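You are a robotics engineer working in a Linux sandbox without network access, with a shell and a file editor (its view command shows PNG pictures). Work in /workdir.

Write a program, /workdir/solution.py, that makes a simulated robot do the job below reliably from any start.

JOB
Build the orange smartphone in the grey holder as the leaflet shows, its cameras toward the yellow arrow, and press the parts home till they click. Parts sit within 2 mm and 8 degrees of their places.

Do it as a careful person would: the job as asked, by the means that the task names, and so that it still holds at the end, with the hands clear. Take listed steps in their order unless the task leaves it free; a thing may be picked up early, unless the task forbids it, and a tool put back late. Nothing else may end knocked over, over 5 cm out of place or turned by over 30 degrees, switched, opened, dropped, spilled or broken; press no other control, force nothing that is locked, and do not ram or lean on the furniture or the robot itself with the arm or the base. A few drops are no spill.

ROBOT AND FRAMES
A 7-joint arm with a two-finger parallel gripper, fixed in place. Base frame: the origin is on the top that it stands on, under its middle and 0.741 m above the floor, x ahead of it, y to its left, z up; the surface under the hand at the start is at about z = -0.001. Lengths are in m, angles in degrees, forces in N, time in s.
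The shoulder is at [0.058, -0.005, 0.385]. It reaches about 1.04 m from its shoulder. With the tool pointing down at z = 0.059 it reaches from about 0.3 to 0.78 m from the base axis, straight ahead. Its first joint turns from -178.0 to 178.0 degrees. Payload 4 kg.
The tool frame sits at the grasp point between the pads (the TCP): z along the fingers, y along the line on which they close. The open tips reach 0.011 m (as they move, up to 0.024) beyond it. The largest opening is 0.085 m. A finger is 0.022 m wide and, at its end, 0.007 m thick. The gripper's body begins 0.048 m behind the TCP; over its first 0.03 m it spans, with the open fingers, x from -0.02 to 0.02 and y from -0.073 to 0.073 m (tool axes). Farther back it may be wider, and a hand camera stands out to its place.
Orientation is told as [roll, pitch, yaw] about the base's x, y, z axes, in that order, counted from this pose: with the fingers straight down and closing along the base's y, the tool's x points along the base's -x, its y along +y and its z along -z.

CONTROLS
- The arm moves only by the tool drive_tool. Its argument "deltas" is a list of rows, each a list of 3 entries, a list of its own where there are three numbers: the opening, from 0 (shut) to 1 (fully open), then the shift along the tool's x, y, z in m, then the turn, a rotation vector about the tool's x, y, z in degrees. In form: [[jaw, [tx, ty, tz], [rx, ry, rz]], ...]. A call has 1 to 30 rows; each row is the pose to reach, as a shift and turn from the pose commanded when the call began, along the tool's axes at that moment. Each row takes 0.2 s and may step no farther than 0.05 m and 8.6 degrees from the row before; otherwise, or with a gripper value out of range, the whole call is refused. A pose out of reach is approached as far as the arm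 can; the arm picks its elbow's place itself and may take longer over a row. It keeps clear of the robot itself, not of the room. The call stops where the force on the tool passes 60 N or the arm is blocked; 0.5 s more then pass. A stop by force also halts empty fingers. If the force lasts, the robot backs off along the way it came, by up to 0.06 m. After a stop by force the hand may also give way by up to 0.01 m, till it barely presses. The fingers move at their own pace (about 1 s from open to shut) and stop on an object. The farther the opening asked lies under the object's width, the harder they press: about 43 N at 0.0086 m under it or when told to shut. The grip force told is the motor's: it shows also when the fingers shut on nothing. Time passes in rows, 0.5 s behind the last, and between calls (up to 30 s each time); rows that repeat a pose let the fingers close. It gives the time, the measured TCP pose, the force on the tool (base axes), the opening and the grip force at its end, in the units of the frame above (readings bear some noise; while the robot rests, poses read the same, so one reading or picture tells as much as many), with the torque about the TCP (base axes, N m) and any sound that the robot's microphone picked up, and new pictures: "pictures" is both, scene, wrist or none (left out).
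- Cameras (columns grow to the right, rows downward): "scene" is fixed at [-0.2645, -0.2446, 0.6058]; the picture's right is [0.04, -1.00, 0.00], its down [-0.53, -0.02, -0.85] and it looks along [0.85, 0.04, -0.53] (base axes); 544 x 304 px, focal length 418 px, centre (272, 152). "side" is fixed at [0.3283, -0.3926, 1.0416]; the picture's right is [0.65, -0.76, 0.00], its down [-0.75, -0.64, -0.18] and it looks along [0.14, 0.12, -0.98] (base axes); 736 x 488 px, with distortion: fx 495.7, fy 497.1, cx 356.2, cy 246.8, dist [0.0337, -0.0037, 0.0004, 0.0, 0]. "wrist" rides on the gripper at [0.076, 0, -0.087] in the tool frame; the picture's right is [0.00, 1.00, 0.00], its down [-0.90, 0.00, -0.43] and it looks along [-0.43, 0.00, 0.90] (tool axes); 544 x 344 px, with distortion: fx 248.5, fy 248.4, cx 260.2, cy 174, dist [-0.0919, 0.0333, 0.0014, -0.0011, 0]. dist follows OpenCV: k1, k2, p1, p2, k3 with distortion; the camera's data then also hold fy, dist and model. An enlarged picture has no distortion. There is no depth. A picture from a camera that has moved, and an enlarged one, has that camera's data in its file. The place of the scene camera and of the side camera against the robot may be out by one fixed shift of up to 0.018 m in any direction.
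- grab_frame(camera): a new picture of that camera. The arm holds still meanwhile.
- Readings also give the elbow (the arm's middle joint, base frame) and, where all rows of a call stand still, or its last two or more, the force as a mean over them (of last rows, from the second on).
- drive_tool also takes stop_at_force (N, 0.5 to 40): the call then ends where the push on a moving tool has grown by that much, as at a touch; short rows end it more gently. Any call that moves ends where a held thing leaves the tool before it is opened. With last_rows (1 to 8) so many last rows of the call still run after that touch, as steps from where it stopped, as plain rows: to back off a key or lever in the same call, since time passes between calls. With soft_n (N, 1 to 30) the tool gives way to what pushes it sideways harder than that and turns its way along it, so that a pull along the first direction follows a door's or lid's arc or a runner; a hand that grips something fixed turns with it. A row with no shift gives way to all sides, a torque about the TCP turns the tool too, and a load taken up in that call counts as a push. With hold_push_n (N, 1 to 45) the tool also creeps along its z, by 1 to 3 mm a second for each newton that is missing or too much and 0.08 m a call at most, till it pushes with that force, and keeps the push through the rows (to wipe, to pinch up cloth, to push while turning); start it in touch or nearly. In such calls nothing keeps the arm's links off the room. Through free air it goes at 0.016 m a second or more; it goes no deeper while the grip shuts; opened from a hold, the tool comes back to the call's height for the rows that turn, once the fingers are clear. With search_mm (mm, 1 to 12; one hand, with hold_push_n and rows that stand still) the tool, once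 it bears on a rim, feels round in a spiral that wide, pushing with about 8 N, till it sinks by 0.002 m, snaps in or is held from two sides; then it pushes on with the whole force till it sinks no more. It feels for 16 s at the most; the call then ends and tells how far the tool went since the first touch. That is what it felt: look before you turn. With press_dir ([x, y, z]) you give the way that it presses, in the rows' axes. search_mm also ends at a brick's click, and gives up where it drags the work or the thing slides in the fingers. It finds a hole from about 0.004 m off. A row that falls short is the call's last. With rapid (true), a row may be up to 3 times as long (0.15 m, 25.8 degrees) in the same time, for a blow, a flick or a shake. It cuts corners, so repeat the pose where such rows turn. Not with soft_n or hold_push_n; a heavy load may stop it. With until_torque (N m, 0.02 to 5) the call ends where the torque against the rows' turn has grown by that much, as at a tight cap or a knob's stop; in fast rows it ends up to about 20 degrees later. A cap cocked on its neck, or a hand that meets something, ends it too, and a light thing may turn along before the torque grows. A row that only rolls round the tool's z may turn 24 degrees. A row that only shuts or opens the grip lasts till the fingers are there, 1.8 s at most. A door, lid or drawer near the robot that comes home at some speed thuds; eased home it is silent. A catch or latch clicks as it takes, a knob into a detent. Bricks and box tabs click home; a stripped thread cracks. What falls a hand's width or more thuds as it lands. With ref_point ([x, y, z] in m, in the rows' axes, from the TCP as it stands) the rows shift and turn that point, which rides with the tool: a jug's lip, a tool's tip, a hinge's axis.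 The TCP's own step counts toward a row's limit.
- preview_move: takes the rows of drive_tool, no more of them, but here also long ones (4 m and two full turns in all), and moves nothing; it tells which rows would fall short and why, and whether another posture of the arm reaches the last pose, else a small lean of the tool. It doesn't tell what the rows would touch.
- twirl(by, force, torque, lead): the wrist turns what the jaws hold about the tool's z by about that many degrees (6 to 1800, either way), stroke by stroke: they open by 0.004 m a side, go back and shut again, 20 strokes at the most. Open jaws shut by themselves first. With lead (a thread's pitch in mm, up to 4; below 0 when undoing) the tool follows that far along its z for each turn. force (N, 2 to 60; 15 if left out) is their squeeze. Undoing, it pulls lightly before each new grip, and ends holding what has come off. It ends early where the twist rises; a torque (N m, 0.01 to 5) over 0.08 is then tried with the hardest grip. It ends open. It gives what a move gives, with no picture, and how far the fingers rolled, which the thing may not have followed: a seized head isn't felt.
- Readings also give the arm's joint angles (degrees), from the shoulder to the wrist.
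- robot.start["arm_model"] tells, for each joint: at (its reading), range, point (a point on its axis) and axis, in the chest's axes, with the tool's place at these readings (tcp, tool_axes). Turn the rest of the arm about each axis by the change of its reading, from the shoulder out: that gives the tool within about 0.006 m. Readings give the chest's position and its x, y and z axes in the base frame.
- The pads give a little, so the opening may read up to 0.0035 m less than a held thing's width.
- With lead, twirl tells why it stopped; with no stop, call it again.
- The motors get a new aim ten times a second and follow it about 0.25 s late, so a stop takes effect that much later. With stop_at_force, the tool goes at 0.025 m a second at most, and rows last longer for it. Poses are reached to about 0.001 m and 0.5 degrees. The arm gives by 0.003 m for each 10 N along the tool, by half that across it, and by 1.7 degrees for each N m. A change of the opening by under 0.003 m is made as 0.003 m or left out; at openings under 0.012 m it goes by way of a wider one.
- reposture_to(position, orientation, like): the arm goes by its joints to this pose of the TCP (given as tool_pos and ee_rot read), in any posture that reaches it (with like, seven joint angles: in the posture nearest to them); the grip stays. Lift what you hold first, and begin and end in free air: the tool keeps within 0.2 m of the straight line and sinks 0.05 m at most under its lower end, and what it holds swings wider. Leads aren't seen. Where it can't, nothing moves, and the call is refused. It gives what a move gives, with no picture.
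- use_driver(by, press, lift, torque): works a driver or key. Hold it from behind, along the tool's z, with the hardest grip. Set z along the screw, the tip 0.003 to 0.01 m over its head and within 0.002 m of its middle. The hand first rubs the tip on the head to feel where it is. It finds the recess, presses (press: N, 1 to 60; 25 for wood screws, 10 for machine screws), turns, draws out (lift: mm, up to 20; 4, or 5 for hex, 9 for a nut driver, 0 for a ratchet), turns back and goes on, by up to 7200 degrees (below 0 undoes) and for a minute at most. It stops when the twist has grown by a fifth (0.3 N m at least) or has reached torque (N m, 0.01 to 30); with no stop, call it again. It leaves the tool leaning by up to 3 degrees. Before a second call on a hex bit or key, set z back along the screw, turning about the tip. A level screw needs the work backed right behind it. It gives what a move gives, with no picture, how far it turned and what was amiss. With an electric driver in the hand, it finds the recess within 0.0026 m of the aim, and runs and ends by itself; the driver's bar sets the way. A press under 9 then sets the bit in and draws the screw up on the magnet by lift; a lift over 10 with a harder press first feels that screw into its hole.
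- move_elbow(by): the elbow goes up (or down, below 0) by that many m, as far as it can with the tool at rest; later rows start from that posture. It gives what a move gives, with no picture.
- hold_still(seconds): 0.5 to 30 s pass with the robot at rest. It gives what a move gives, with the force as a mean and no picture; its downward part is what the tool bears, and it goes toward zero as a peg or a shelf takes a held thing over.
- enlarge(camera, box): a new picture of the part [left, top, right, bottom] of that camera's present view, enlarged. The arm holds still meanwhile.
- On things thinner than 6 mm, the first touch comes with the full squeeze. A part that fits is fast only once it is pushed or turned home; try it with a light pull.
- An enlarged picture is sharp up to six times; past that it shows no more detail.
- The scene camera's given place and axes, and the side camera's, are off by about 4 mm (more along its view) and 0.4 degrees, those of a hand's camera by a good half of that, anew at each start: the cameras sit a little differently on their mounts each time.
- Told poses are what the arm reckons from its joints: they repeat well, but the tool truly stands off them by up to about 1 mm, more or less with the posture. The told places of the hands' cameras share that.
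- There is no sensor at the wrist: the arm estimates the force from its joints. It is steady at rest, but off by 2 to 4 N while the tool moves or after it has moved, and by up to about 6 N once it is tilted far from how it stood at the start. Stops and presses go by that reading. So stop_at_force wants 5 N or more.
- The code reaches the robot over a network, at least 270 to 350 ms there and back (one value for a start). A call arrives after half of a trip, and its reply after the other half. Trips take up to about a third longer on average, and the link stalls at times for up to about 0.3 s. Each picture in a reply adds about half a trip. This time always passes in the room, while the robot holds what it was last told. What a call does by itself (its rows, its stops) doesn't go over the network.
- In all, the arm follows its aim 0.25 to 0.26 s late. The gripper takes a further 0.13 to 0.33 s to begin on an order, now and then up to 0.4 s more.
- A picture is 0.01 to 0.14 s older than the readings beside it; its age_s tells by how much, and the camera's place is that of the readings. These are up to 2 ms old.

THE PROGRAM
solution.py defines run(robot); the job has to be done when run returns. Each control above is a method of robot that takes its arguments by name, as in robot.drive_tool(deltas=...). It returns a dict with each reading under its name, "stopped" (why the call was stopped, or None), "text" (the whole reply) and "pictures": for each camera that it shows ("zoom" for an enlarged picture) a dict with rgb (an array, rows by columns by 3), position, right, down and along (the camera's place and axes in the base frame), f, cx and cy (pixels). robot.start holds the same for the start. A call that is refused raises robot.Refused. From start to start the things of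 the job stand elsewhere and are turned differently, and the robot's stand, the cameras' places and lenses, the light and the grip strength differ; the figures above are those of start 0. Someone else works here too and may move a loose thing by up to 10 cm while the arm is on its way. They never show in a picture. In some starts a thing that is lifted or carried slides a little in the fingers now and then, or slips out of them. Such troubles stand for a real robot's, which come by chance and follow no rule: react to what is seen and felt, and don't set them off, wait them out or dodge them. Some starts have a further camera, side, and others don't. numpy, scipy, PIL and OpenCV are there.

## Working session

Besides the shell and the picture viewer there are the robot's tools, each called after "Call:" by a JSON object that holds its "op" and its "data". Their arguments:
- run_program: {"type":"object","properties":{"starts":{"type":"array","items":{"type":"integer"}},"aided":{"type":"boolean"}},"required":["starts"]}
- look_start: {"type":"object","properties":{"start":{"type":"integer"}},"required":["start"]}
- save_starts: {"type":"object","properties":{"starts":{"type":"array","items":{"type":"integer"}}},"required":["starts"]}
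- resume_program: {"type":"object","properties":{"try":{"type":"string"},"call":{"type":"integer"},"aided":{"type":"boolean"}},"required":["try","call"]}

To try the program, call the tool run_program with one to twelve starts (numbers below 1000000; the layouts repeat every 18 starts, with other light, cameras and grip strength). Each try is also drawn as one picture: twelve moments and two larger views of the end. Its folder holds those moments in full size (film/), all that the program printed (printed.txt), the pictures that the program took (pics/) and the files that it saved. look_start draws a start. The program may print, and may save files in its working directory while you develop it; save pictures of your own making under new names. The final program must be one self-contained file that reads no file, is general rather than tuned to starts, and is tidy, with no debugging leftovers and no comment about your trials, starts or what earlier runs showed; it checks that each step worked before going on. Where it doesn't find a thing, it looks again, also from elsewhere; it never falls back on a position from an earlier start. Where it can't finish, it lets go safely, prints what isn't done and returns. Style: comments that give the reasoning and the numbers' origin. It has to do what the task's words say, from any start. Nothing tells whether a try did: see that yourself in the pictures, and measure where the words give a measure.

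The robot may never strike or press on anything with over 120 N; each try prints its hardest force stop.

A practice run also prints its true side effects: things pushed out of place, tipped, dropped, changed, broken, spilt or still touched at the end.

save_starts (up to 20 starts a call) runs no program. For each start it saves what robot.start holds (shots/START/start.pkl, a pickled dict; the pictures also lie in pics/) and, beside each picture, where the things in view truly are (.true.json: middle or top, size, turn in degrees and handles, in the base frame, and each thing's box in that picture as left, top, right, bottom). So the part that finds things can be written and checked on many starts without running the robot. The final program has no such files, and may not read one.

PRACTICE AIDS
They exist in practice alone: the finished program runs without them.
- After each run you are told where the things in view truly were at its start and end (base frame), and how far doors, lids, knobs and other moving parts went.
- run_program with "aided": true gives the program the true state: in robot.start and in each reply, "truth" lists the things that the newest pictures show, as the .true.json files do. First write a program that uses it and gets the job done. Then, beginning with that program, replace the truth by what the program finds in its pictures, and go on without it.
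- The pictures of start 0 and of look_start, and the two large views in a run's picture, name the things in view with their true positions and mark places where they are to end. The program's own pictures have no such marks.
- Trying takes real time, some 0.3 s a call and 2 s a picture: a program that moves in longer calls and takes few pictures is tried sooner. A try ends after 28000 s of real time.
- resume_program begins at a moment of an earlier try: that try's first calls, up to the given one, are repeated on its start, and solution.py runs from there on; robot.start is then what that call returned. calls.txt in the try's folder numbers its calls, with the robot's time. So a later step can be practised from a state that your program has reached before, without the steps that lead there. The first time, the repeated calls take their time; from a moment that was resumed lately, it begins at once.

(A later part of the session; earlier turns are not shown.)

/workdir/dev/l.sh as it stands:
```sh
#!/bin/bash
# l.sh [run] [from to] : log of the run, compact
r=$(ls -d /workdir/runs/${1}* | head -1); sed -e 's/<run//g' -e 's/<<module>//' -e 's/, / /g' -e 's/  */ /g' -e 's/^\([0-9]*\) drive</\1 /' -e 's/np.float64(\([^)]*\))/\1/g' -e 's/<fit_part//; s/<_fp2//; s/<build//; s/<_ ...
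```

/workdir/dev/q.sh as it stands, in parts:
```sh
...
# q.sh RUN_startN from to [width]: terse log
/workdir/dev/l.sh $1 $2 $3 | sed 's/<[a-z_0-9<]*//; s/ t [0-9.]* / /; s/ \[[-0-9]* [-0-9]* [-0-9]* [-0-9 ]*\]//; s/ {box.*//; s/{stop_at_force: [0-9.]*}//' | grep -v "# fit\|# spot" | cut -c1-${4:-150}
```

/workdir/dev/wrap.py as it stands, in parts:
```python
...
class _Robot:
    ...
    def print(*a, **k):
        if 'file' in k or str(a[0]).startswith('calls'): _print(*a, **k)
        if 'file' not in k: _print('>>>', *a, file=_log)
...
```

```bash
cd /workdir && dev/l.sh 086_start140 1 141 | grep -v '# fit\|# spot' | grep -v ' look<' | cut -c1-250 | awk 'NR<=48' ; grep -m2 'out of reach' runs/086_start140/log.txt | cut -c1-700
```

```text
2 follow<travel<oversee<find_holder<prepare 16 t 5.8 [371.0 -31.2 309.8] [-0.2 0.0 84.1] F [1.6 0.4 -1.4] o 0.0 31.7 [27 8 37 119 -6 55 -82] 
7 follow<travel<oversee<tiles<survey 9 t 12.8 [448.1 57.2 309.3] [0.2 -0.2 98.5] F [0.2 0.4 0.1] o 0.0 31.8 [31 19 30 105 -11 59 -78] 
 # RES survey 10 missing [] cpu 4
11 follow<travel<travel<prepare<_prep2 19 t 19.6 [362.1 160.8 71.2] [0.2 -0.2 -151.8] F [1.7 0.4 -0.5] o 0.0 31.7 [27 44 -1 127 7 10 -6] 
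 # readings 13 [(0.83 0 [362.42 161.71 3.02 -136.09 0.33]) (0.83 0 [362.42 161.71 3.02 -136.09 0.33])]
 # RES examine 13 0 [362.43 161.73 3.04 -136.06 0.0]
14 follow<travel<travel<feel 6 t 23.5 [362.6 161.6 71.3] [0.0 0.3 -151.9] F [1.5 -0.5 0.4] o 0.0 31.6 [27 43 -2 127 7 10 -6] 
15 follow<move<travel<travel<feel 4 t 25.2 [362.1 161.9 34.3] [0.2 -0.2 -151.8] F [-0.1 0.3 -1.1] o 0.0 31.5 [28 50 0 126 7 4 -7] 
16 touch<feel<g<prepare<_prep2 17 {stop_at_force: 6.0} t 27.9 [362.1 161.9 29.9] [0.2 -0.2 -151.9] F [0.6 -0.4 0.8] o 0.0 30.6 row 9y 
 # RES feel 16 z 6.36 off 0.92
 # readings 18 [(0.82 0 [362.39 161.54 3.05 -136.18 0.29]) (0.82 0 [362.39 161.54 3.05 -136.18 0.29])]
 # RES examine 18 0 [362.39 161.54 3.06 -136.16 0.0]
19 follow<travel<travel<feel 12 t 34.2 [359.4 -38.6 69.8] [-0.2 0.0 173.0] F [1.5 1.4 -0.3] o 0.0 31.7 [-8 43 -1 134 5 3 -4] 
20 follow<move<travel<travel<feel 4 t 35.9 [359.7 -37.1 61.6] [-0.2 0.0 173.0] F [1.4 0.0 -1.0] o 0.0 31.7 [-8 44 0 134 5 1 -4] 
21 touch<feel<g<prepare<_prep2 30 {stop_at_force: 6.0} t 41.4 [360.5 -37.3 40.6] [-0.2 0.0 173.0] F [-0.3 0.6 -0.3] o 0.0 31.5 row 23 
 # RES feel 21 z 17.06 off -6.06
22 follow<move<prepare<_prep2<attempt 6 t 43.5 [330.2 -33.5 150.8] [-0.2 0.1 173.0] F [0.5 -0.1 -1.5] o 0.0 31.3 
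24 follow<travel<oversee<tiles<survey 20 t 49.1 [360.5 -35.0 310.2] [0.3 0.0 83.3] F [-0.5 -0.1 0.1] o 0.0 31.4 [-6 7 1 119 0 55 -90] 
37 follow<travel<oversee<tiles<survey 10 t 75.8 [450.1 59.4 309.4] [-0.2 0.4 98.5] F [0.6 -0.6 -0.3] o 0.0 31.4 [5 18 -5 104 2 58 -92] 
59 follow<travel<oversee<tiles<survey 12 t 102.7 [454.7 -125.0 309.2] [0.2 -0.3 72.6] F [0.6 0.6 -0.2] o 0.0 31.4 [-13 20 6 101 -3 60 -87] 
63 follow<travel<oversee<tiles<survey 10 t 110.4 [315.8 -156.3 310.1] [-0.2 0.4 58.6] F [0.4 0.3 -1.0] o 0.0 31.3 [-19 6 13 120 -1 54 -88] 
72 follow<travel<oversee<tiles<survey 16 t 124.6 [356.3 148.7 311.8] [-0.1 0.0 116.6] F [0.9 -0.4 -1.6] o 0.0 31.2 [14 11 -15 114 3 55 -93] 
80 follow<travel<oversee<tiles<survey 12 t 135.9 [539.8 153.4 309.4] [0.1 -0.1 107.7] F [-2.2 0.3 -0.5] o 0.0 31.2 [11 32 -11 83 6 66 -95] 
85 follow<travel<oversee<tiles<survey 16 t 143.6 [243.4 236.2 310.4] [-0.3 -0.2 142.3] F [2.1 0.2 -0.7] o 0.0 31.4 [26 7 -28 119 4 54 -94] 
90 follow<travel<oversee<tiles<survey 25 t 153.8 [202.5 -263.7 312.0] [-0.2 0.1 28.4] F [0.6 2.4 -0.3] o 0.0 31.5 [-34 6 31 120 -4 55 -85] 
96 follow<travel<oversee<tiles<survey 28 t 165.0 [183.9 243.9 310.3] [0.2 -0.1 148.6] F [-0.7 -0.8 0.1] o 0.0 31.1 [31 4 -34 122 3 54 -97] 
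97 follow<travel<oversee<tiles<survey 4 t 166.8 [183.0 273.4 309.1] [-0.1 0.1 156.0] F [-0.4 0.1 0.5] o 0.0 31.2 [34 8 -36 119 6 54 -97] 
100 follow<travel<oversee<tiles<survey 28 t 173.7 [47.7 247.6 310.3] [-0.1 -0.1 82.3] F [0.5 0.7 0.6] o 0.0 31.1 [-6 -10 -86 126 -12 56 -171] {out of reach approached as 
101 follow<reposture<travel<oversee<tiles 5 t 175.6 [47.7 249.0 360.4] [0.0 -0.1 82.3] F [-0.9 -1.0 -1.3] o 0.0 31.3 [11 -13 -66 119 -13 67 -170] 
102 reposture_to reposture<travel<oversee<tiles<survey<g<prepare REFUSED it found no way there; nothing moved
103 follow<move<travel<oversee<tiles 21 t 177.4 [35.4 227.8 357.6] [-0.1 -0.1 75.2] F [0.1 2.0 0.0] o 0.0 31.7 [17 -18 -59 122 -16 68 -174] {out of reach approached as fa
104 follow<move<travel<oversee<tiles 20 t 178.5 [35.4 228.0 357.6] [-0.1 0.0 75.3] F [0.2 2.0 0.0] o 0.0 31.4 [17 -17 -59 122 -16 68 -174] {out of reach approached as far
105 follow<move<travel<oversee<tiles 20 t 179.7 [35.4 227.9 357.6] [-0.1 0.0 75.3] F [0.2 1.9 0.0] o 0.0 31.3 [17 -17 -59 122 -16 68 -174] {out of reach approached as far
>>> the arm does not get to its aim; looking elsewhere
106 follow<travel<oversee<tiles<survey 25 t 180.7 [35.0 229.4 357.5] [-0.1 0.0 75.3] F [-0.1 0.3 0.1] o 0.0 31.5 [17 -17 -60 121 -16 68 -174] {out of reach approached as 
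107 reposture<travel<oversee<tiles<survey<g<prepare 0 t 186.3 [628.8 247.7 359.3] [0.2 0.0 113.5] F [0.6 0.3 -0.4] o 0.0 31.0 [29 47 15 44 -11 90 -85] 
108 follow<move<travel<oversee<tiles 5 t 188.2 [628.1 248.1 310.9] [-0.3 0.1 113.5] F [0.4 0.6 -0.2] o 0.0 31.2 [29 47 15 53 -11 81 -84] 
111 follow<travel<oversee<tiles<survey 28 t 196.5 [155.7 -254.0 310.7] [0.1 0.2 18.4] F [-0.4 1.8 -0.2] o 0.0 31.9 [-8 2 64 125 -2 54 -88] 
112 follow<travel<oversee<tiles<survey 6 t 198.6 [91.7 -317.8 309.8] [-0.1 -0.1 6.0] F [-0.2 -0.1 0.6] o 0.0 31.3 [-28 15 69 118 -17 57 -68] 
113 follow<reposture<travel<oversee<tiles 5 t 200.6 [91.4 -318.2 360.1] [-0.1 -0.2 5.5] F [0.7 -0.7 -1.2] o 0.0 31.9 [-20 8 73 112 -9 66 -77] 
114 reposture<travel<oversee<tiles<survey<g<prepare 0 t 206.5 [92.3 -318.1 359.9] [0.0 -0.2 6.0] F [-0.4 0.4 -1.1] o 0.0 31.8 [-115 7 -33 110 4 65 -94] 
115 follow<move<travel<oversee<tiles 5 t 208.3 [91.7 -317.8 310.3] [0.0 0.1 5.4] F [0.0 1.5 -0.2] o 0.0 31.5 [-114 11 -35 116 8 55 -99] 
118 follow<travel<oversee<tiles<survey 10 t 213.0 [186.4 -407.8 310.0] [0.3 0.1 17.3] F [0.5 -0.2 -0.2] o 0.0 31.2 [-98 26 -36 97 17 63 -106] 
121 follow<travel<oversee<tiles<survey 13 t 218.1 [-19.1 -290.0 308.6] [-0.2 0.0 -15.1] F [0.5 -0.4 0.0] o 0.0 31.4 [-127 7 -24 119 4 54 -94] 
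124 follow<travel<oversee<tiles<survey 28 t 226.6 [316.5 91.2 310.8] [-0.3 -0.1 70.3] F [-0.2 -0.3 0.7] o 0.0 31.6 [-47 12 -75 122 14 55 -146] 
125 follow<travel<oversee<tiles<survey 14 t 230.3 [535.3 336.2 308.3] [0.2 0.2 125.3] F [-0.6 0.6 -0.3] o 0.0 31.7 [11 54 -61 62 45 86 -117] 
126 follow<reposture<travel<oversee<tiles 5 t 232.2 [535.7 336.5 360.8] [0.3 0.3 125.3] F [0.8 0.2 -0.8] o 0.0 31.5 [14 51 -60 55 43 93 -114] 
127 reposture<travel<oversee<tiles<survey<g<prepare 0 t 236.0 [534.1 337.5 359.8] [0.0 0.0 125.6] F [-0.6 1.3 0.5] o 0.0 31.9 [36 40 1 57 -1 83 -89] 
100 drive<follow<travel<oversee<tiles<survey 28  t 173.7 [47.7, 247.6, 310.3] [-0.1, -0.1, 82.3] F [0.5, 0.7, 0.6] o 0.0 31.1 [-6, -10, -86, 126, -12, 56, -171]  {'out of reach, approached as far as the arm can': "row 12 (row 12: the arm would meet the robot's body; short by 0.021 m and 5.0 degrees)"}
103 drive<follow<move<travel<oversee<tiles 21  t 177.4 [35.4, 227.8, 357.6] [-0.1, -0.1, 75.2] F [0.1, 2.0, 0.0] o 0.0 31.7 [17, -18, -59, 122, -16, 68, -174]  {'out of reach, approached as far as the arm can': "row 2 (row 2: the arm would meet the robot's body; short by 0.029 m and 8.0 degrees)"}
```

```bash
cd /workdir && cat src/5_bench.py
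```

```text
# ----------------------------------------------------------------- the bench

MAT, STAND = 3.8, 7.0  # a mat's thickness, and the height of the stands that carry the parts on it
SURVEY = 310.0  # the TCP's height for looking round, above the leaflets
CARRY = 72.0  # the TCP's height above the table on the way, clear of the finished phone
LIKELY, SURE = 0.45, 0.7  # the least score of a thing that is partly hidden, and the most that another thing gets
CERTAIN = 0.85  # a score that leaves no doubt
TILE = 130.0  # so much of the table shows the smallest part well enough in one picture
CELL, REACH = 1.5, 800  # the size of a cell in the map of the table, and how many there are to each side
FLAT = (2, 2, 0.01, 0.1, 0.1, 5)  # how far off the pose of a level thing at a known height may be
HELD = (2, 2, 0.01, 0.5, 0.5, 2)  # the same for a part between the pads
AFAR = (4, 4, 1.5, 0.1, 0.1, 5)  # the same for a level thing seen from high up, whose size tells little of its height
LEVEL = (4, 4, 4, 0.1, 0.1, 5)  # the same for a level thing seen from close by
FREE = (6, 6, 6, 8, 8, 5)  # the same for a thing that lies anyhow
# Points on the outside of the hand and its camera, and of the wrist behind them, in the tool's axes.
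HULL = np.array([(93, 0, -93), (80, 25, -85), (80, -25, -85), (-51, 0, -78), (45, 0, -150), (-45, 0, -150)]
                + [(0, side * y, z) for side in (1, -1) for y, z in ((45, -20), (70, -55), (45, -150))])
WRIST = np.array([(0, y, z) for y in (-55, 55) for z in (-230, -310, -390)])
# What a wide view shows at a pixel: bare table; one of the kit's mats; either; either, or anything that they surround.
BARE, MATS, FLOORING, LOW = range(4)


def floor_masks(view):
    """The table has little red in its colour, and the mats have still less."""
    tint, table = hue(cv2.blur(view.rgb, (3, 3)))[0], hue(TABLE)[0]
    table = np.median(np.vstack([tint[norm(tint - table, axis=2) < 0.11], table]), axis=0)
    bare = (norm(tint - table, axis=2) < 0.11).astype(np.uint8)
    plain = cv2.morphologyEx(bare | (tint[..., 0] < table[0]), cv2.MORPH_OPEN, np.ones((5, 5)))
    # A loose part may have a mat's colour, but it covers less than 900 pixels.
    _, patches, stats, _ = cv2.connectedComponentsWithStats(cv2.morphologyEx(plain & ~bare, cv2.MORPH_OPEN, np.ones((5, 5))))
    mats = ((patches > 0) & (stats[patches, cv2.CC_STAT_AREA] > 900)).astype(np.uint8)
    mats, flooring = (cv2.morphologyEx(mask, cv2.MORPH_CLOSE, np.ones((19, 19))) for mask in (mats, plain))
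    return cv2.medianBlur(bare, 3), binary_fill_holes(mats & ~bare), flooring, binary_fill_holes(plain)


class Bench:
    """Finds things, and keeps track of where they are and where there is room."""

    def __init__(self, robot, arm):
        self.robot, self.arm = robot, arm
        self.at = {}  # the latest pose of each thing whose place is known
        self.last = {}  # where each lost part was last
        self.fallen = set()  # the parts that may not be face up
        self.shapes = {}  # the shape that each part shows
        self.stands = {}  # boxes round the stands that parts were taken from
        self.mirages = []  # (part, pose) where a closer look did not find it
        self.overviews = []  # (wide view, its masks)
        self.table = 0.0
        self.mats = np.zeros((2 * REACH + 1,) * 2)  # a map of the table; positive where the latest views show a mat

    def shape(self, part):
        return self.shapes.get(part, part)

    def note(self, part, shape, T):
        """The kit is laid out the way round that it goes in, so of like turns the one nearest to the holder's is taken."""
        if shape.folds:
            askew = yaw_of(T) - yaw_of(self.at[HOLDER])
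            turn = wrap(askew, 360 / shape.folds) - askew
        elif tilt_of(T) > 10:  # a round part that leans is to be taken across its level diameter
            turn = np.degrees(np.arctan2(T[2, 1], T[2, 0]))
        else:  # and a level one square to the stands near it, or the fingers might take its own stand along
            nearest = min((box[0] for box in self.fixtures()), key=lambda P: apart(P, T))
            turn = (yaw_of(nearest) - yaw_of(T)) * (shape is part)
        self.at[part], self.shapes[part] = T @ level(yaw=turn), shape

    def note_stand(self, part, T, top):
        half = np.append(part.size * (0.3, 0.4) + 0.4, 0)  # a stand is 0.6 by 0.8 of its part
        self.stands.setdefault(part, (raised(T, top - T[2, 3]), -half, half))

    def lose(self, part, T):
        self.at.pop(part, None)
        self.last[part] = T

    def find_holder(self):
        """The fixed cameras suggest where the holder is and the hand's camera confirms it."""
        def suggestions():
            for camera in sorted(set(self.robot.start["pictures"]) - {"wrist"}):
                view = View(self.robot.grab_frame(camera=camera)["pictures"][camera])
                yield from (s.T for s in spot(view, HOLDER, level(450, 0, self.table), 850)[:2] if s.score > 0.3)
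            for bearing, distance in itertools.product((0, -40, 40, -80, 80), (400, 650)):
                yield level(yaw=bearing) @ level(distance, 0, self.table)

        for guess in suggestions():
            view = self.oversee(guess[:3, 3])
            for sighting in spot(view, HOLDER, guess, 250, spread=(5, 5, 10, 0.1, 0.1, 5)):
                # Nothing but the arrow tells its two ends apart.
                ways = [flattened(sighting.T) @ level(yaw=yaw) for yaw in (0, 180)]
                arrows = [likeness(view, ARROW, T @ level(y=HOLDER.faces[-1].y)) for T in ways]
                if sighting.score > 0.5 and max(arrows) > min(arrows) + 0.15:
                    self.at[HOLDER], self.table = ways[np.argmax(arrows)], sighting.T[2, 3]
                    return
        raise Trouble("the holder is not in sight")

    def oversee(self, point):
        """Takes a wide view from high above a point, or from as near to that as the arm gets."""
        arm = self.arm
        out = point[:2] - arm.shoulder[:2]
        place = arm.shoulder[:2] + out * np.clip(norm(out), 300, 670) / norm(out)
        arm.jaw = 0
        arm.travel(arm.upright(*place, SURVEY, np.copysign(90, arm.joints[6])), SURVEY)
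        view = arm.look()
        self.chart(view)
        return view

    def chart(self, view):
        masks = floor_masks(view)
        self.overviews.append((view, masks))
        (column, row), n = (view.T[:2, 3] / CELL).astype(int), 220
        points = lattice(level(column * CELL, row * CELL), n, CELL, self.table + MAT / 2)
        votes = cv2.remap(2.0 * masks[MATS] - 1, view.pixels(points).astype(np.float32), None, cv2.INTER_LINEAR)
        window = self.mats[REACH + row - n:REACH + row + n + 1, REACH + column - n:REACH + column + n + 1]
        window += 0.6 * view.shows(points) * (votes - window)

    def tiles(self, near, half):
        """Enlarged pictures of the table round the holder, outward from `near`, each with the pose of its middle."""
        tiles = carry(self.at[HOLDER], [(x * TILE, y * TILE, 0) for x in range(-3, 4) for y in (-2, -1, 0, 1)])
        tiles = [near] + [t for t in tiles if norm(t[:2] - near[:2]) > 30]
        while tiles:
            # The hand stays where it is for as long as that gives a good view of some tile.
            offsets = abs(carry(inv(self.arm.T), tiles))
            handy = (offsets[:, 0] < 55) & (offsets[:, 1] < 210) & (self.arm.T[2, 3] > SURVEY - 10)
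            k = np.argmin(norm(tiles - near, axis=1) - 1000 * handy)
            tile = tiles.pop(k)
            if not handy[k]:
                try:
                    self.oversee(tile)
                except Trouble as trouble:
                    print(f"{trouble}; looking elsewhere")
                    continue
            middle = level(*tile[:2], self.table + 6, yaw_of(self.arm.T))
            yield self.arm.look(carry(middle, [(x, y, 0) for x in (-half, half) for y in (-half, half)])), middle

    def survey(self, parts):
        """Looks over the table until each of the parts has been seen clearly."""
        best = dict.fromkeys(sorted(parts, key=lambda part: -part.size.prod()), LIKELY)
        half = TILE / 2 + 20 + 0.7 * min(part.size.max() for part in parts)
        for view, middle in self.tiles(self.at[HOLDER][:3, 3], half):
            for sighting in (s for part in best if best[part] < SURE for s in spot(view, part, middle, half + 15, spread=AFAR)):
                part, z = sighting.shape, np.clip(sighting.T[2, 3], self.table, self.table + MAT + STAND)
                T = view.slide(flattened(sighting.T), z)
                # Screws, pockets and chips look like small parts, and these like each other.
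                unsure = [p for p in parts if best[p] < SURE or p.size.max() < 30]
                if not self.may_lie_at(T, LOW) or part.size.max() < 30 and not self.vacant(T[:3, 3], 0, *unsure):
                    continue
                rivals = [p for p in parts if p is part or p in self.at and apart(self.at[p], T) < 6]
                score, bar = sighting.seen_in(view), max(best[p] for p in rivals)
                if score < max(bar - 0.1, 0.3) or bar > CERTAIN:
                    continue
                close = self.arm.look(carry(T, part.corners(16)))
                score = max([s.seen_in(close) for s in spot(close, part, T, 5, 8, AFAR)], default=0)
                if score > bar:
                    for rival in rivals:
                        best[rival] = LIKELY
                        self.at.pop(rival, None)
                    best[part] = score
                    self.note(part, part, T)
            if min(best.values()) >= SURE:
                return

    def may_lie_at(self, T, layer):
        """Rules out the robot's bolts, the pictures on the leaflets, and with FLOORING other people's things."""
        return norm(T[:2, 3]) > 150 and self.seen_against(T[None, :3, 3], layer).max() > 0 or apart(T, self.at[HOLDER]) < 100

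    def credit(self, part, shape, T):
        """How far a sighting is to be believed, going by where it is."""
        def alike(face):
            return norm(hue(face.colour)[0] - hue(shape.faces[0].colour)[0]) < 0.4

        # The top of another thing may look like the part; any patch of like colour may look like its plain back.
        patches = [(P @ level(face.x, face.y), face.w * face.h) for thing, P in self.at.items()
                   if thing is not part and apart(T, P) < 100 and T[2, 3] < P[2, 3] + thing.height + 3
                   for face in (thing.faces[:1] if shape is part and thing is not HOLDER else thing.faces) if alike(face)]
        if shape is not part:
            patches += [(P @ level(*np.add(low, high) / 2), np.subtract(high, low)[:2].prod()) for P, low, high in self.fixtures()]
        twin = any(apart(T, P) < 5 and 0.35 < area / shape.size.prod() < 2 for P, area in patches)
        twin |= shape is not part and not self.vacant(T[:3, 3], 0, part, FRAME, *(
            thing for thing in self.at if thing.faces[0].colour != shape.faces[0].colour))
        misled = sum(p is part and apart(T, P) < 5 for p, P in self.mirages)
        return self.may_lie_at(T, LOW if shape is part else FLOORING) * 0.55 ** twin * 0.85 ** misled

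    def search(self, part):
        """Finds a lost part, however it lies. What might be it is enlarged and read, outward from where it was."""
        near, half = self.last.get(part, self.at[HOLDER]), TILE / 2 + 12 + 0.7 * part.size.max()
        best, read = Sighting(0.3, None, None), []
        self.fallen.add(part)
        for k, (view, middle) in enumerate(self.tiles(near[:3, 3], half)):
            on_holder = apart(middle, self.at[HOLDER]) < half + 60
            hints = [s.T for z in (0, BED)[:1 + on_holder] for shape in [part] + part.overturned
                     for s in spot(view, shape, raised(middle, z), half + 15, spread=AFAR)
                     if s.score > (0.25 if shape is part else 0.45) and self.credit(part, shape, self.land(view, s.T)) > 0.6]
            hints += [T for T in blobs(view, part, middle, half) if apart(T, self.at[HOLDER]) > 30
                      and self.credit(part, part.overturned[0], self.land(view, T)) > 0.6 and self.vacant(T[:3, 3], 2, HOLDER)]
            for T in [flattened(near)] * (k == 0) + [self.land(view, T) for T in hints]:
                if best.score < 0.65 and not any(apart(T, P) < 6 for P in read):
                    read.append(T)
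                    close = self.arm.look(carry(T, part.corners(16)))
                    for sighting in self.readings(part, close, T, 6 + part.size.max() / 8):
                        P = self.land(close, flattened(sighting.T))
                        score = sighting.score * self.credit(part, sighting.shape, P) * (1 - apart(P, near) / 2000)
                        if score > best.score:
                            best = Sighting(score, P, sighting.shape)
            if best.score > (0.65 if k < 4 else 0.55):
                break
        if best.T is None:
            raise Trouble(f"the {part.name} is not in sight")
        self.note(part, part, best.T)  # how it lies is left to a closer look
        if best.shape is part and best.score > SURE:
            self.fallen.discard(part)

    def land(self, view, T):
        """Moves a pose along the line of sight onto whatever is known to be there. Low edges are known to about 1 mm."""
        heights = np.arange(36.5, -1, -1)
        ray = np.array([view.slide(T, self.table + z) for z in heights])
        around = (heights < PLATE + 1)[:, None, None] * [(x, y, 0) for x in (-0.8, 0.8) for y in (-0.8, 0.8)]
        return ray[np.argmax(self.depths((ray[:, None, :3, 3] + around).reshape(-1, 3), None) > 0) // 4]

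    def readings(self, part, view, T, radius):
        """How a part may lie within `radius` of T, going by one picture; the likeliest way comes first."""
        low = flattened(self.land(view, T))
        heights = {3 * round(z / 3) for z in (T[2, 3], low[2, 3], self.table + MAT + STAND)}
        flat = [view.slide(flattened(T), z) for z in heights]
        leaning = [raised(low, 4) @ level(yaw=yaw) @ pose(turn=(0, tilt, 0)) for yaw in range(0, 360, 45)
                   for tilt in (20, 40, 58) if np.sin(np.radians(tilt)) * part.size.min() < BED]
        found = []
        # The frame overhangs the holder's bed, and may hide some of a part that lies below it.
        below = view.behind([FRAME.box(self.at[FRAME])] if FRAME in self.at else [])
        # A plain shape also fits the outline of the part face up, so it has to fit much better.
        ways = [([part], flat + [T] * int(tilt_of(T) > 3), FREE, 1), ([part], leaning, FREE, 0.9),
                (part.overturned[:1], flat, FREE, 0.8), (part.overturned[1:], flat, LEVEL, 0.78)]
        for shapes, guesses, spread, weight in ways if part in self.fallen else ways[:2]:
            if not any(s.score > SURE and s.shape is part for s in found):
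                found += [Sighting(s.score * weight, s.T, shape) for shape in shapes for guess in guesses
                          for s in spot(view if guess[2, 3] > self.table + BED - 9 else below,
                                        shape, guess, radius, spread=spread)[:1]
                          if shape is not part or part not in self.fallen or shows_face(view, part, s.T)]
        return sorted((s for s in found if s.score > LIKELY), key=lambda s: -s.score)

    def examine(self, part):
        """Measures a loose part from close by, however it lies and whatever it lies on; returns the view."""
        arm, T = self.arm, self.at[part]

        def look_from_above(aside):
            here = arm.T
            ahead = 45 - np.clip(carry(inv(here), T[:3, 3])[0], 0, 45)
            arm.move(arm.within_reach(pose(flattened(here)[:3, :2] @ (ahead, aside)) @ here))
            second = arm.look(carry(T, part.corners(16)))
            arm.move(here)
            return second

        self.lose(part, T)
        view = arm.look(carry(T, part.corners(16)))
        found = self.readings(part, view, T, 16)
        if not found:  # a lamp may be mirrored in it
            view = look_from_above(50)
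            found = self.readings(part, view, T, 16)
        if not found:
            self.mirages.append((part, T))
            raise Trouble(f"the {part.name} is not where it was")
        # A screw's head or an empty pocket beside it may look more like it than it does itself.
        places = [self.land(view, flattened(s.T)) for s in found]
        place = places[np.argmax([s.score * (0.01 + self.credit(part, s.shape, P)) for s, P in zip(found, places)])]
        found = [s for s, P in zip(found, places) if apart(P, place) < 3 + part.size.max() / 3]
        T, shape = found[0].T, found[0].shape
        if found[0].score > CERTAIN:
            self.mirages = [(p, P) for p, P in self.mirages if p is not part]
        if shape is part and tilt_of(T) > 10 and part.size.max() < 30:
            # In one picture a small thing's tilt looks like its mirror image; a second picture tells them apart.
            views = [view, look_from_above(-35)]
            T = max((fit(part, views, s.T, FREE, 2) for s in found[:8] if s.shape is part), key=lambda f: f[1])[0]
        if shape is not part:  # a bare outline tells little of the distance
            T = flattened(fit(shape, [view], self.land(view, flattened(T)), FLAT, 2)[0])
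        # The tilt of a small thing is uncertain: it counts only if it lifts a corner noticeably.
        elif np.ptp(carry(T, shape.corners())[::2, 2]) < 1.5 or tilt_of(T) < 1.5:
            T = flattened(fit(shape, [view], flattened(T), LEVEL)[0])
            T = view.slide(T, max(T[2, 3], self.table))
            self.fallen.discard(part)
        if shape in part.overturned[1:]:
            T, shape = on_side(view, part, shape, T), part
        self.note(part, shape, T)
        return view

    def fixtures(self):
        return [(self.at[HOLDER], low, high) for low, high in HOLDER_BOXES] + list(self.stands.values())

    def covered(self, part):
        return self.overlap(carry(self.at[part], [(0, 0, part.height)]), part) > 0

    def hidden(self, part, T):
        """The share of a part's corners that other things hide from the camera of a hand at T."""
        top = carry(self.at[part], self.shape(part).corners(-1)[1::2])
        rays = top + np.linspace(0.02, 0.16, 8)[:, None, None] * ((T @ self.arm.mount)[:3, 3] - top)
        return (self.depths(rays.reshape(-1, 3), part).reshape(-1, 4).max(0) > 0).mean()

    def on_mat(self, points):
        column, row = np.clip(points[:, :2] / CELL + REACH + 0.5, 0, 2 * REACH).astype(int).T
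        return self.mats[row, column] > 0

    def depths(self, points, but):
        """How far each point would have to rise to be clear of the table, the mats and all things but one."""
        depths = self.table + MAT * self.on_mat(points) - points[:, 2]
        boxes = self.fixtures() + [self.shape(thing).box(T, 0.3) for thing, T in self.at.items() if thing not in (HOLDER, but)]
        span = norm(np.ptp(points, axis=0)) + 110
        for T, low, high in boxes:
            if norm(T[:2, 3] - points[0, :2]) < span:
                q = carry(inv(T), points)
                over = ((q[:, :2] > low[:2]) & (q[:, :2] < high[:2])).all(1) & (tilt_of(T) < 50 or q[:, 2] > low[2])
                sunk = T is self.at.get(FRAME) and np.max([face.depth(q[over]) for face in FRAME.faces[2:]], 0) > 1
                depths[over] = np.maximum(depths[over], high[2] - (RIM - FLOOR) * sunk - q[over, 2])
        return depths

    def overlap(self, points, but):
        return self.depths(points, but).max()

    def vacant(self, points, margin, *but):
        """Whether points, seen from above, are `margin` clear of all known things but some."""
        return np.all([(abs(carry(inv(flattened(T)), points)[..., :2]) > self.shape(thing).size / 2 + margin).any(-1)
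                       for thing, T in self.at.items() if thing not in but], 0)

    def seen_against(self, points, layer):
        """For each wide view, 1 where it shows a point against that layer, -1 against anything else, 0 if not at all."""
        votes = []
        for view, masks in self.overviews:
            column, row = np.moveaxis(np.clip(view.pixels(points), 0, view.shape - 1).round().astype(int), -1, 0)
            votes.append(view.shows(points) * (2 * masks[layer][row, column].astype(int) - 1))
        return np.array(votes)

    def bare(self, points, but=None):
        return (self.seen_against(points, BARE).sum(0) > 0) & ~self.on_mat(points) & self.vacant(points, 3, but)

    def doubts(self, T):
        """How many points of the hand would be where the camera has not seen through to the table."""
        return (self.seen_against(carry(T, HULL), LOW).max(0) < 1).sum()

    def roomy(self, T, but):
        """Whether a hand that leans far has only low things under it, and only flooring where it comes close."""
        points = carry(T, np.vstack([HULL, WRIST]))
        below, heights = points * (1, 1, 0) + (0, 0, self.table), points[:, 2] - self.table
        return (((self.seen_against(below, LOW).max(0) > 0) | (heights > 280))
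                & ((self.seen_against(below, FLOORING).max(0) > 0) | (heights > 50))
                & (self.bare(below, but) | (heights > MAT + STAND + 10))).all()
```

```bash
cd /workdir && dev/l.sh 086_start140 127 144 | grep -v '# fit\|# spot' | grep -v ' look<' | cut -c1-330; grep -m1 '^141 ' runs/086_start140/log.txt | cut -c150-600;  grep -m1 '^161 ' runs/086_start140/log.txt | cut -c150-600; grep -h "RES survey" runs/086*/log.txt runs/084*/log.txt| awk '{print $4}' | tr '\n' ' '; echo; grep -c "REFUSED" runs/08[456]*/log.txt | grep -v ':0'; grep -c "meet the robot" runs/08[456]*/log.txt | grep -v ':0'
```

```text
127 reposture<travel<oversee<tiles<survey<g<prepare 0 t 236.0 [534.1 337.5 359.8] [0.0 0.0 125.6] F [-0.6 1.3 0.5] o 0.0 31.9 [36 40 1 57 -1 83 -89] 
128 follow<move<travel<oversee<tiles 5 t 237.9 [534.5 336.8 310.6] [-0.1 0.0 125.1] F [0.9 0.5 0.0] o 0.0 31.7 [36 41 2 64 -1 75 -89] 
131 follow<travel<oversee<tiles<survey 28 t 246.2 [266.5 -79.4 310.4] [-0.3 0.1 13.9] F [0.8 2.4 -0.4] o 0.0 31.8 [10 -6 28 131 4 54 -150] 
132 follow<travel<oversee<tiles<survey 23 t 251.8 [-165.3 -198.2 310.1] [0.1 0.4 -48.6] F [0.7 0.4 -1.3] o 0.0 31.6 [-27 -30 88 121 34 64 -130] 
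133 follow<reposture<travel<oversee<tiles 5 t 253.7 [-164.8 -198.2 359.9] [0.1 0.4 -48.6] F [0.7 0.1 -1.2] o 0.0 31.7 [-32 -30 78 115 31 75 -130] 
134 reposture<travel<oversee<tiles<survey<g<prepare 0 t 262.1 [-163.8 -199.6 359.8] [0.2 0.2 -48.3] F [-0.8 1.1 -0.1] o 0.0 31.4 [-134 2 4 113 0 65 -90] 
135 follow<move<travel<oversee<tiles 5 t 264.0 [-165.0 -199.1 310.3] [-0.3 0.1 -48.3] F [-0.6 1.2 0.6] o 0.0 31.3 [-134 6 6 120 -1 54 -89] 
138 follow<travel<oversee<tiles<survey 28 t 270.4 [-131.7 126.8 309.0] [-0.7 -0.3 14.7] F [-0.5 0.6 1.1] o 0.0 31.3 [-154 -7 56 130 7 55 40] {out of reach approached as f
139 follow<reposture<travel<oversee<tiles 5 t 272.2 [-144.5 134.4 360.1] [-0.4 -0.2 14.8] F [-0.1 -0.4 -0.7] o 0.0 31.6 [-164 -9 44 122 6 66 40] 
140 reposture_to reposture<travel<oversee<tiles<survey<g<prepare REFUSED it found no way there; nothing moved
141 follow<move<travel<oversee<tiles 20 t 273.7 [-144.5 134.4 360.1] [-0.4 -0.2 14.8] F [-0.1 -0.4 -0.7] o 0.0 31.7 [-164 -9 44 122 6 66 40] {out of reach approached as f
142 follow<move<travel<oversee<tiles 20 t 274.8 [-144.5 134.4 360.0] [-0.4 -0.2 14.8] F [-0.1 -0.4 -0.8] o 0.0 31.5 [-164 -9 44 122 6 66 40] {out of reach approached as f
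143 follow<move<travel<oversee<tiles 20 t 275.9 [-144.5 134.4 360.0] [-0.4 -0.2 14.8] F [-0.1 -0.5 -0.8] o 0.0 31.4 [-164 -9 44 122 6 66 40] {out of reach approached as f
>>> the arm does not get to its aim; looking elsewhere
 # RES survey 143 missing [] cpu 56
 # RES ====== frame call 143 real 377
 # RES plan frame 0 [362.39 161.54 3.06 -136.16 0.0] (w 59 yaw 90 shift 0.0 lean 0 foot 0 turn 0 doubts 0)
144 follow<travel<travel<approach<pick 28 t 277.6 [-146.2 135.9 360.2] [-0.4 -0.2 14.8] F [0.1 -1.4 0.2] o 55.4 0.1 [-164 -8 44 121 6 66 40] {out of reach approached as f
6, 66, 40]  {'out of reach, approached as far as the arm can': "row 1 (row 1: the arm would meet the robot's body; short by 0.038 m and 7.0 degrees)"}
ached as far as the arm can': "row 1 (row 1: the arm would meet the robot's body; short by 0.012 m and 0.0 degrees)"}
6 86 9 82 10 82 5 122 19 154 865 10 101 10 143 25 114 5 99 5 76 5 116 5 111 10 94 14 143 6 87 9 88 10 84 5 97 21 159 10 88 10 163 22 166 8 126 5 137 
runs/084_start113/log.txt:7
runs/084_start114/log.txt:5
runs/084_start120/log.txt:9
runs/084_start121/log.txt:5
runs/084_start122/log.txt:2
runs/084_start123/log.txt:2
runs/085_start113/log.txt:1
runs/085_start129/log.txt:2
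runs/085_start131/log.txt:2
runs/085_start132/log.txt:3
runs/086_start140/log.txt:18
runs/086_start141/log.txt:2
runs/084_start114/log.txt:4
runs/084_start123/log.txt:8
runs/085_start113/log.txt:9
runs/085_start131/log.txt:4
runs/086_start140/log.txt:102
```

```bash
cd /workdir && for r in 084_start113 084_start114 084_start120 084_start121 084_start123 086_start141; do echo == $r; grep -B1 "REFUSED" runs/$r/log.txt | grep -v '^--' | sed 's/drive<//; s/ t [0-9.]* / /; s/ F \[[^]]*\]//; s/REFUSED.*//' | cut -c1-170 | head -6; done; grep -h "meet the robot" runs/084_start1{14,23}/log.txt runs/085_start131/log.txt | sed 's/drive<//; s/ t [0-9.]* / /; s/ F \[[^]]*\]//; s/{.out.*body//' | cut -c1-170; python3 - <<'E'
import json,glob,numpy as np
R=[]
for f in glob.glob('/workdir/shots/*/pics/*.true.json')+glob.glob('/workdir/shots/*/*.true.json'):
    d=json.load(open(f))
    L=d if isinstance(d,list) else d.get('things',d)
    for t in L:
        c=t.get('centre') or t.get('middle')
        if c: R.append((t['name'],c[0],c[1],t.get('size')))
names=sorted({r[0] for r in R})
for n in names:
    P=np.array([r[1:3] for r in R if r[0]==n]); b=np.degrees(np.arctan2(P[:,1],P[:,0]-.058))
    print(n,len(P),'x %.2f..%.2f'%(P[:,0].min(),P[:,0].max()),'r %.2f'%np.hypot(*P.T).min(),'b %.0f..%.0f'%(b.min(),b.max()), [r[3] for r in R if r[0]==n][0])
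E
```

```text
== 084_start113
546 follow<reposture<travel<travel<look_down_on 10  [396.2, -41.5, 360.5] [-0.3, 0.3, -42.9] o 0.0 29.3 [52, 14, 73, 109, 166, -68, -17]  
547 reposture_to reposture<travel<travel<look_down_on<inspect<g<seat_part 
558 follow<reposture<travel<travel<look_down_on 9  [399.5, -54.2, 360.3] [0.0, 0.1, -42.9] o 0.0 29.3 [50, 15, 73, 108, 164, -68, -14]  
559 reposture_to reposture<travel<travel<look_down_on<audit<fit_part<_fp2 
563 follow<reposture<travel<travel<approach 11  [233.8, 86.6, 360.4] [-0.2, -12.0, -168.8] o 51.7 0.0 [102, 34, 119, 122, 157, -88, -142]  
564 reposture_to reposture<travel<travel<approach<pick<fit_part<_fp2 
== 084_start114
131 follow<reposture<travel<oversee<tiles 5  [-4.7, 239.5, 360.0] [-0.1, -0.3, -109.7] o 0.0 39.4 [70, -5, -32, 119, -3, 65, -30]  
132 reposture_to reposture<travel<oversee<tiles<survey<g<prepare 
598 follow<reposture<travel<travel<approach 11  [250.9, -36.7, 360.6] [0.2, 12.1, -34.0] o 71.0 0.1 [67, 30, 118, 122, 159, -86, 27]  
599 reposture_to reposture<travel<travel<approach<pick<fit_part<_fp2 
632 follow<reposture<travel<travel<look_down_on 10  [414.8, 19.7, 359.5] [0.0, 0.3, -34.3] o 0.0 39.6 [64, 26, 86, 106, 153, -74, -4]  
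633 reposture_to reposture<travel<travel<look_down_on<inspect<g<seat_part 
== 084_start120
373 follow<reposture<travel<travel<look_down_on 11  [261.6, -146.9, 359.5] [0.1, -0.1, -137.0] o 0.0 31.1 [70, 15, 124, 122, 166, -68, -76]  
374 reposture_to reposture<travel<travel<look_down_on<inspect<g<seat_part 
384 follow<reposture<travel<travel<look_down_on 10  [298.9, -155.3, 360.0] [0.1, -0.1, -137.0] o 0.0 31.3 [53, 17, 106, 117, 162, -69, -77]  
385 reposture_to reposture<travel<travel<look_down_on<audit<fit_part<_fp2 
484 follow<reposture<travel<travel<look_down_on 10  [360.8, -159.2, 360.5] [-0.1, 0.0, -47.5] o 0.0 34.5 [31, 14, 73, 109, 166, -68, -1]  
485 reposture_to reposture<travel<travel<look_down_on<audit<fit_part<_fp2 
== 084_start121
416 follow<reposture<travel<travel<look_down_on 9  [400.5, -1.9, 359.9] [-0.1, 0.1, 54.1] o 0.0 32.4 [-57, 23, -76, 106, -156, -70, 27]  
417 reposture_to reposture<travel<travel<look_down_on<audit<fit_part<_fp2 
666 follow<reposture<travel<travel<look_down_on 11  [361.5, -1.1, 360.7] [0.1, 0.5, 53.8] o 0.0 32.2 [-67, 16, -80, 111, -163, -67, 34]  
667 reposture_to reposture<travel<travel<look_down_on<inspect<g<seat_part 
677 follow<reposture<travel<travel<look_down_on 11  [443.7, -32.1, 359.6] [0.0, 0.2, 54.2] o 0.0 32.4 [-50, 26, -66, 99, -155, -72, 33]  
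678 reposture_to reposture<travel<travel<look_down_on<inspect<g<seat_part 
== 084_start123
123 follow<reposture<travel<oversee<tiles 5  [-145.1, 139.7, 360.0] [-0.1, -0.1, -10.0] o 0.0 34.0 [-172, -8, 39, 121, 5, 65, 18]  
124 reposture_to reposture<travel<oversee<tiles<survey<g<prepare 
162 follow<reposture<travel<oversee<tiles 5  [-3.8, 239.8, 360.2] [0.0, -0.2, -150.3] o 0.0 33.9 [94, -5, -10, 120, -1, 65, -73]  
163 reposture_to reposture<travel<oversee<tiles<survey<g<prepare 
== 086_start141
567 follow<reposture<travel<travel<approach 11  [202.3, 27.2, 359.4] [-0.1, 25.0, -31.6] o 70.3 0.1 [38, -4, 45, 124, 172, -81, -22]  
568 reposture_to reposture<travel<travel<approach<pick<fit_part<_fp2 
610 follow<reposture<travel<travel<look_down_on 10  [416.1, 62.6, 360.5] [0.0, -0.1, -31.1] o 0.0 29.7 [62, 16, 66, 106, 164, -68, -22]  
611 reposture_to reposture<travel<travel<look_down_on<inspect<g<seat_part 
130 follow<travel<oversee<tiles<survey 28  [-4.4, 238.4, 310.4] [0.0, -0.2, -109.7] o 0.0 39.2 [54, 1, -50, 126, 0, 54, -34]  ; short by 0.011 m and 2.0 degrees)"}
133 follow<move<travel<oversee<tiles 19  [-5.1, 238.3, 359.9] [-0.1, -0.3, -110.2] o 0.0 38.6 [70, -5, -32, 119, -3, 65, -30]  ; short by 0.028 m and 7.0 degrees)"}
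134 follow<move<travel<oversee<tiles 18  [-5.1, 238.4, 359.9] [-0.1, -0.3, -110.2] o 0.0 38.9 [70, -5, -32, 119, -3, 65, -30]  ; short by 0.031 m and 8.0 degrees)"}
135 follow<move<travel<oversee<tiles 18  [-5.1, 238.4, 359.9] [-0.1, -0.3, -110.2] o 0.0 39.2 [70, -5, -32, 119, -3, 65, -30]  ; short by 0.031 m and 8.0 degrees)"}
122 follow<travel<oversee<tiles<survey 28  [-140.4, 136.9, 311.1] [-0.2, -0.1, -10.0] o 0.0 34.2 [-151, -6, 60, 129, 6, 54, 18]  ; short by 0.01 m and 0.0 degrees)"}
125 follow<move<travel<oversee<tiles 23  [-145.1, 139.7, 360.0] [-0.1, -0.1, -10.0] o 0.0 34.4 [-172, -8, 39, 121, 5, 65, 18]  ; short by 0.039 m and 7.0 degrees)"}
126 follow<move<travel<oversee<tiles 23  [-145.0, 139.7, 360.0] [-0.1, -0.1, -10.0] o 0.0 34.4 [-172, -8, 39, 121, 5, 65, 18]  ; short by 0.039 m and 7.0 degrees)"}
127 follow<move<travel<oversee<tiles 23  [-145.1, 139.7, 360.0] [-0.1, -0.1, -10.0] o 0.0 34.9 [-172, -8, 39, 121, 5, 65, 18]  ; short by 0.039 m and 7.0 degrees)"}
161 follow<travel<oversee<tiles<survey 28  [-3.3, 236.4, 311.4] [0.0, 0.0, -150.4] o 0.0 34.6 [95, -1, -10, 127, 0, 54, -75]  ; short by 0.012 m and 1.0 degrees)"}
164 follow<move<travel<oversee<tiles 16  [-5.1, 237.1, 360.2] [0.0, -0.2, -150.8] o 0.0 34.9 [94, -5, -10, 120, -1, 65, -74]  ; short by 0.034 m and 5.0 degrees)"}
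165 follow<move<travel<oversee<tiles 16  [-5.0, 237.2, 360.2] [0.0, -0.2, -150.9] o 0.0 34.2 [94, -5, -10, 120, -1, 65, -74]  ; short by 0.038 m and 5.0 degrees)"}
166 follow<move<travel<oversee<tiles 16  [-5.0, 237.2, 360.2] [0.0, -0.2, -150.9] o 0.0 34.7 [94, -5, -10, 120, -1, 65, -74]  ; short by 0.038 m and 5.0 degrees)"}
74 follow<travel<oversee<tiles<survey 28  [-6.8, 239.3, 310.1] [0.2, -0.1, -112.7] o 0.0 39.3 [51, 1, -54, 126, 1, 54, -39]  ; short by 0.023 m and 4.0 degrees)"}
77 follow<move<travel<oversee<tiles 19  [-6.5, 238.9, 360.2] [0.2, -0.1, -112.6] o 0.0 39.9 [76, -4, -27, 119, -2, 65, -34]  ; short by 0.028 m and 8.0 degrees)"}
78 follow<move<travel<oversee<tiles 19  [-6.5, 238.9, 360.2] [0.2, -0.1, -112.6] o 0.0 40.0 [76, -4, -27, 119, -2, 65, -34]  ; short by 0.028 m and 8.0 degrees)"}
79 follow<move<travel<oversee<tiles 19  [-6.5, 238.9, 360.2] [0.2, -0.1, -112.6] o 0.0 39.4 [76, -4, -27, 119, -2, 65, -34]  ; short by 0.028 m and 8.0 degrees)"}
camera glass 15 x 0.27..0.72 r 0.64 b -70..32 [0.015, 0.015, 0.003]
charging port board 282 x 0.10..0.50 r 0.28 b -81..53 [0.028, 0.015, 0.004]
fingerprint sensor 6 x 0.27..0.36 r 0.68 b -71..-63 [0.012, 0.012, 0.002]
front camera 267 x 0.33..0.63 r 0.38 b -39..52 [0.009, 0.009, 0.004]
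headphone jack 273 x 0.25..0.66 r 0.34 b -35..59 [0.007, 0.014, 0.004]
large shield 282 x 0.27..0.58 r 0.35 b -48..48 [0.024, 0.016, 0.003]
memory card reader 282 x 0.19..0.57 r 0.28 b -58..42 [0.011, 0.014, 0.003]
narrow antenna bracket 282 x 0.30..0.77 r 0.40 b -63..38 [0.053, 0.014, 0.004]
orange phone cover 45 x 0.13..0.96 r 0.30 b -79..31 [0.059, 0.126, 0.008]
phone earpiece 279 x 0.34..0.59 r 0.42 b -42..48 [0.015, 0.009, 0.003]
phone loudspeaker 282 x 0.21..0.71 r 0.27 b -75..28 [0.019, 0.015, 0.004]
rear camera 282 x 0.36..0.56 r 0.41 b -45..50 [0.012, 0.012, 0.005]
sim reader 282 x 0.21..0.54 r 0.33 b -60..40 [0.011, 0.024, 0.003]
small main board 282 x 0.30..0.53 r 0.38 b -52..44 [0.05, 0.022, 0.003]
small phone battery 282 x 0.14..0.73 r 0.20 b -82..22 [0.04, 0.057, 0.005]
small phone frame 282 x 0.19..0.47 r 0.31 b -70..42 [0.059, 0.126, 0.004]
small shield 282 x 0.25..0.62 r 0.31 b -45..50 [0.014, 0.016, 0.003]
teal parts mat 3 x 0.24..0.24 r 0.65 b -73..-73 [0.11, 0.3, 0.011]
vibration motor 240 x 0.16..0.50 r 0.32 b -70..46 [0.01, 0.01, 0.003]
wide board bracket 282 x 0.16..0.92 r 0.18 b -76..39 [0.053, 0.021, 0.005]
```

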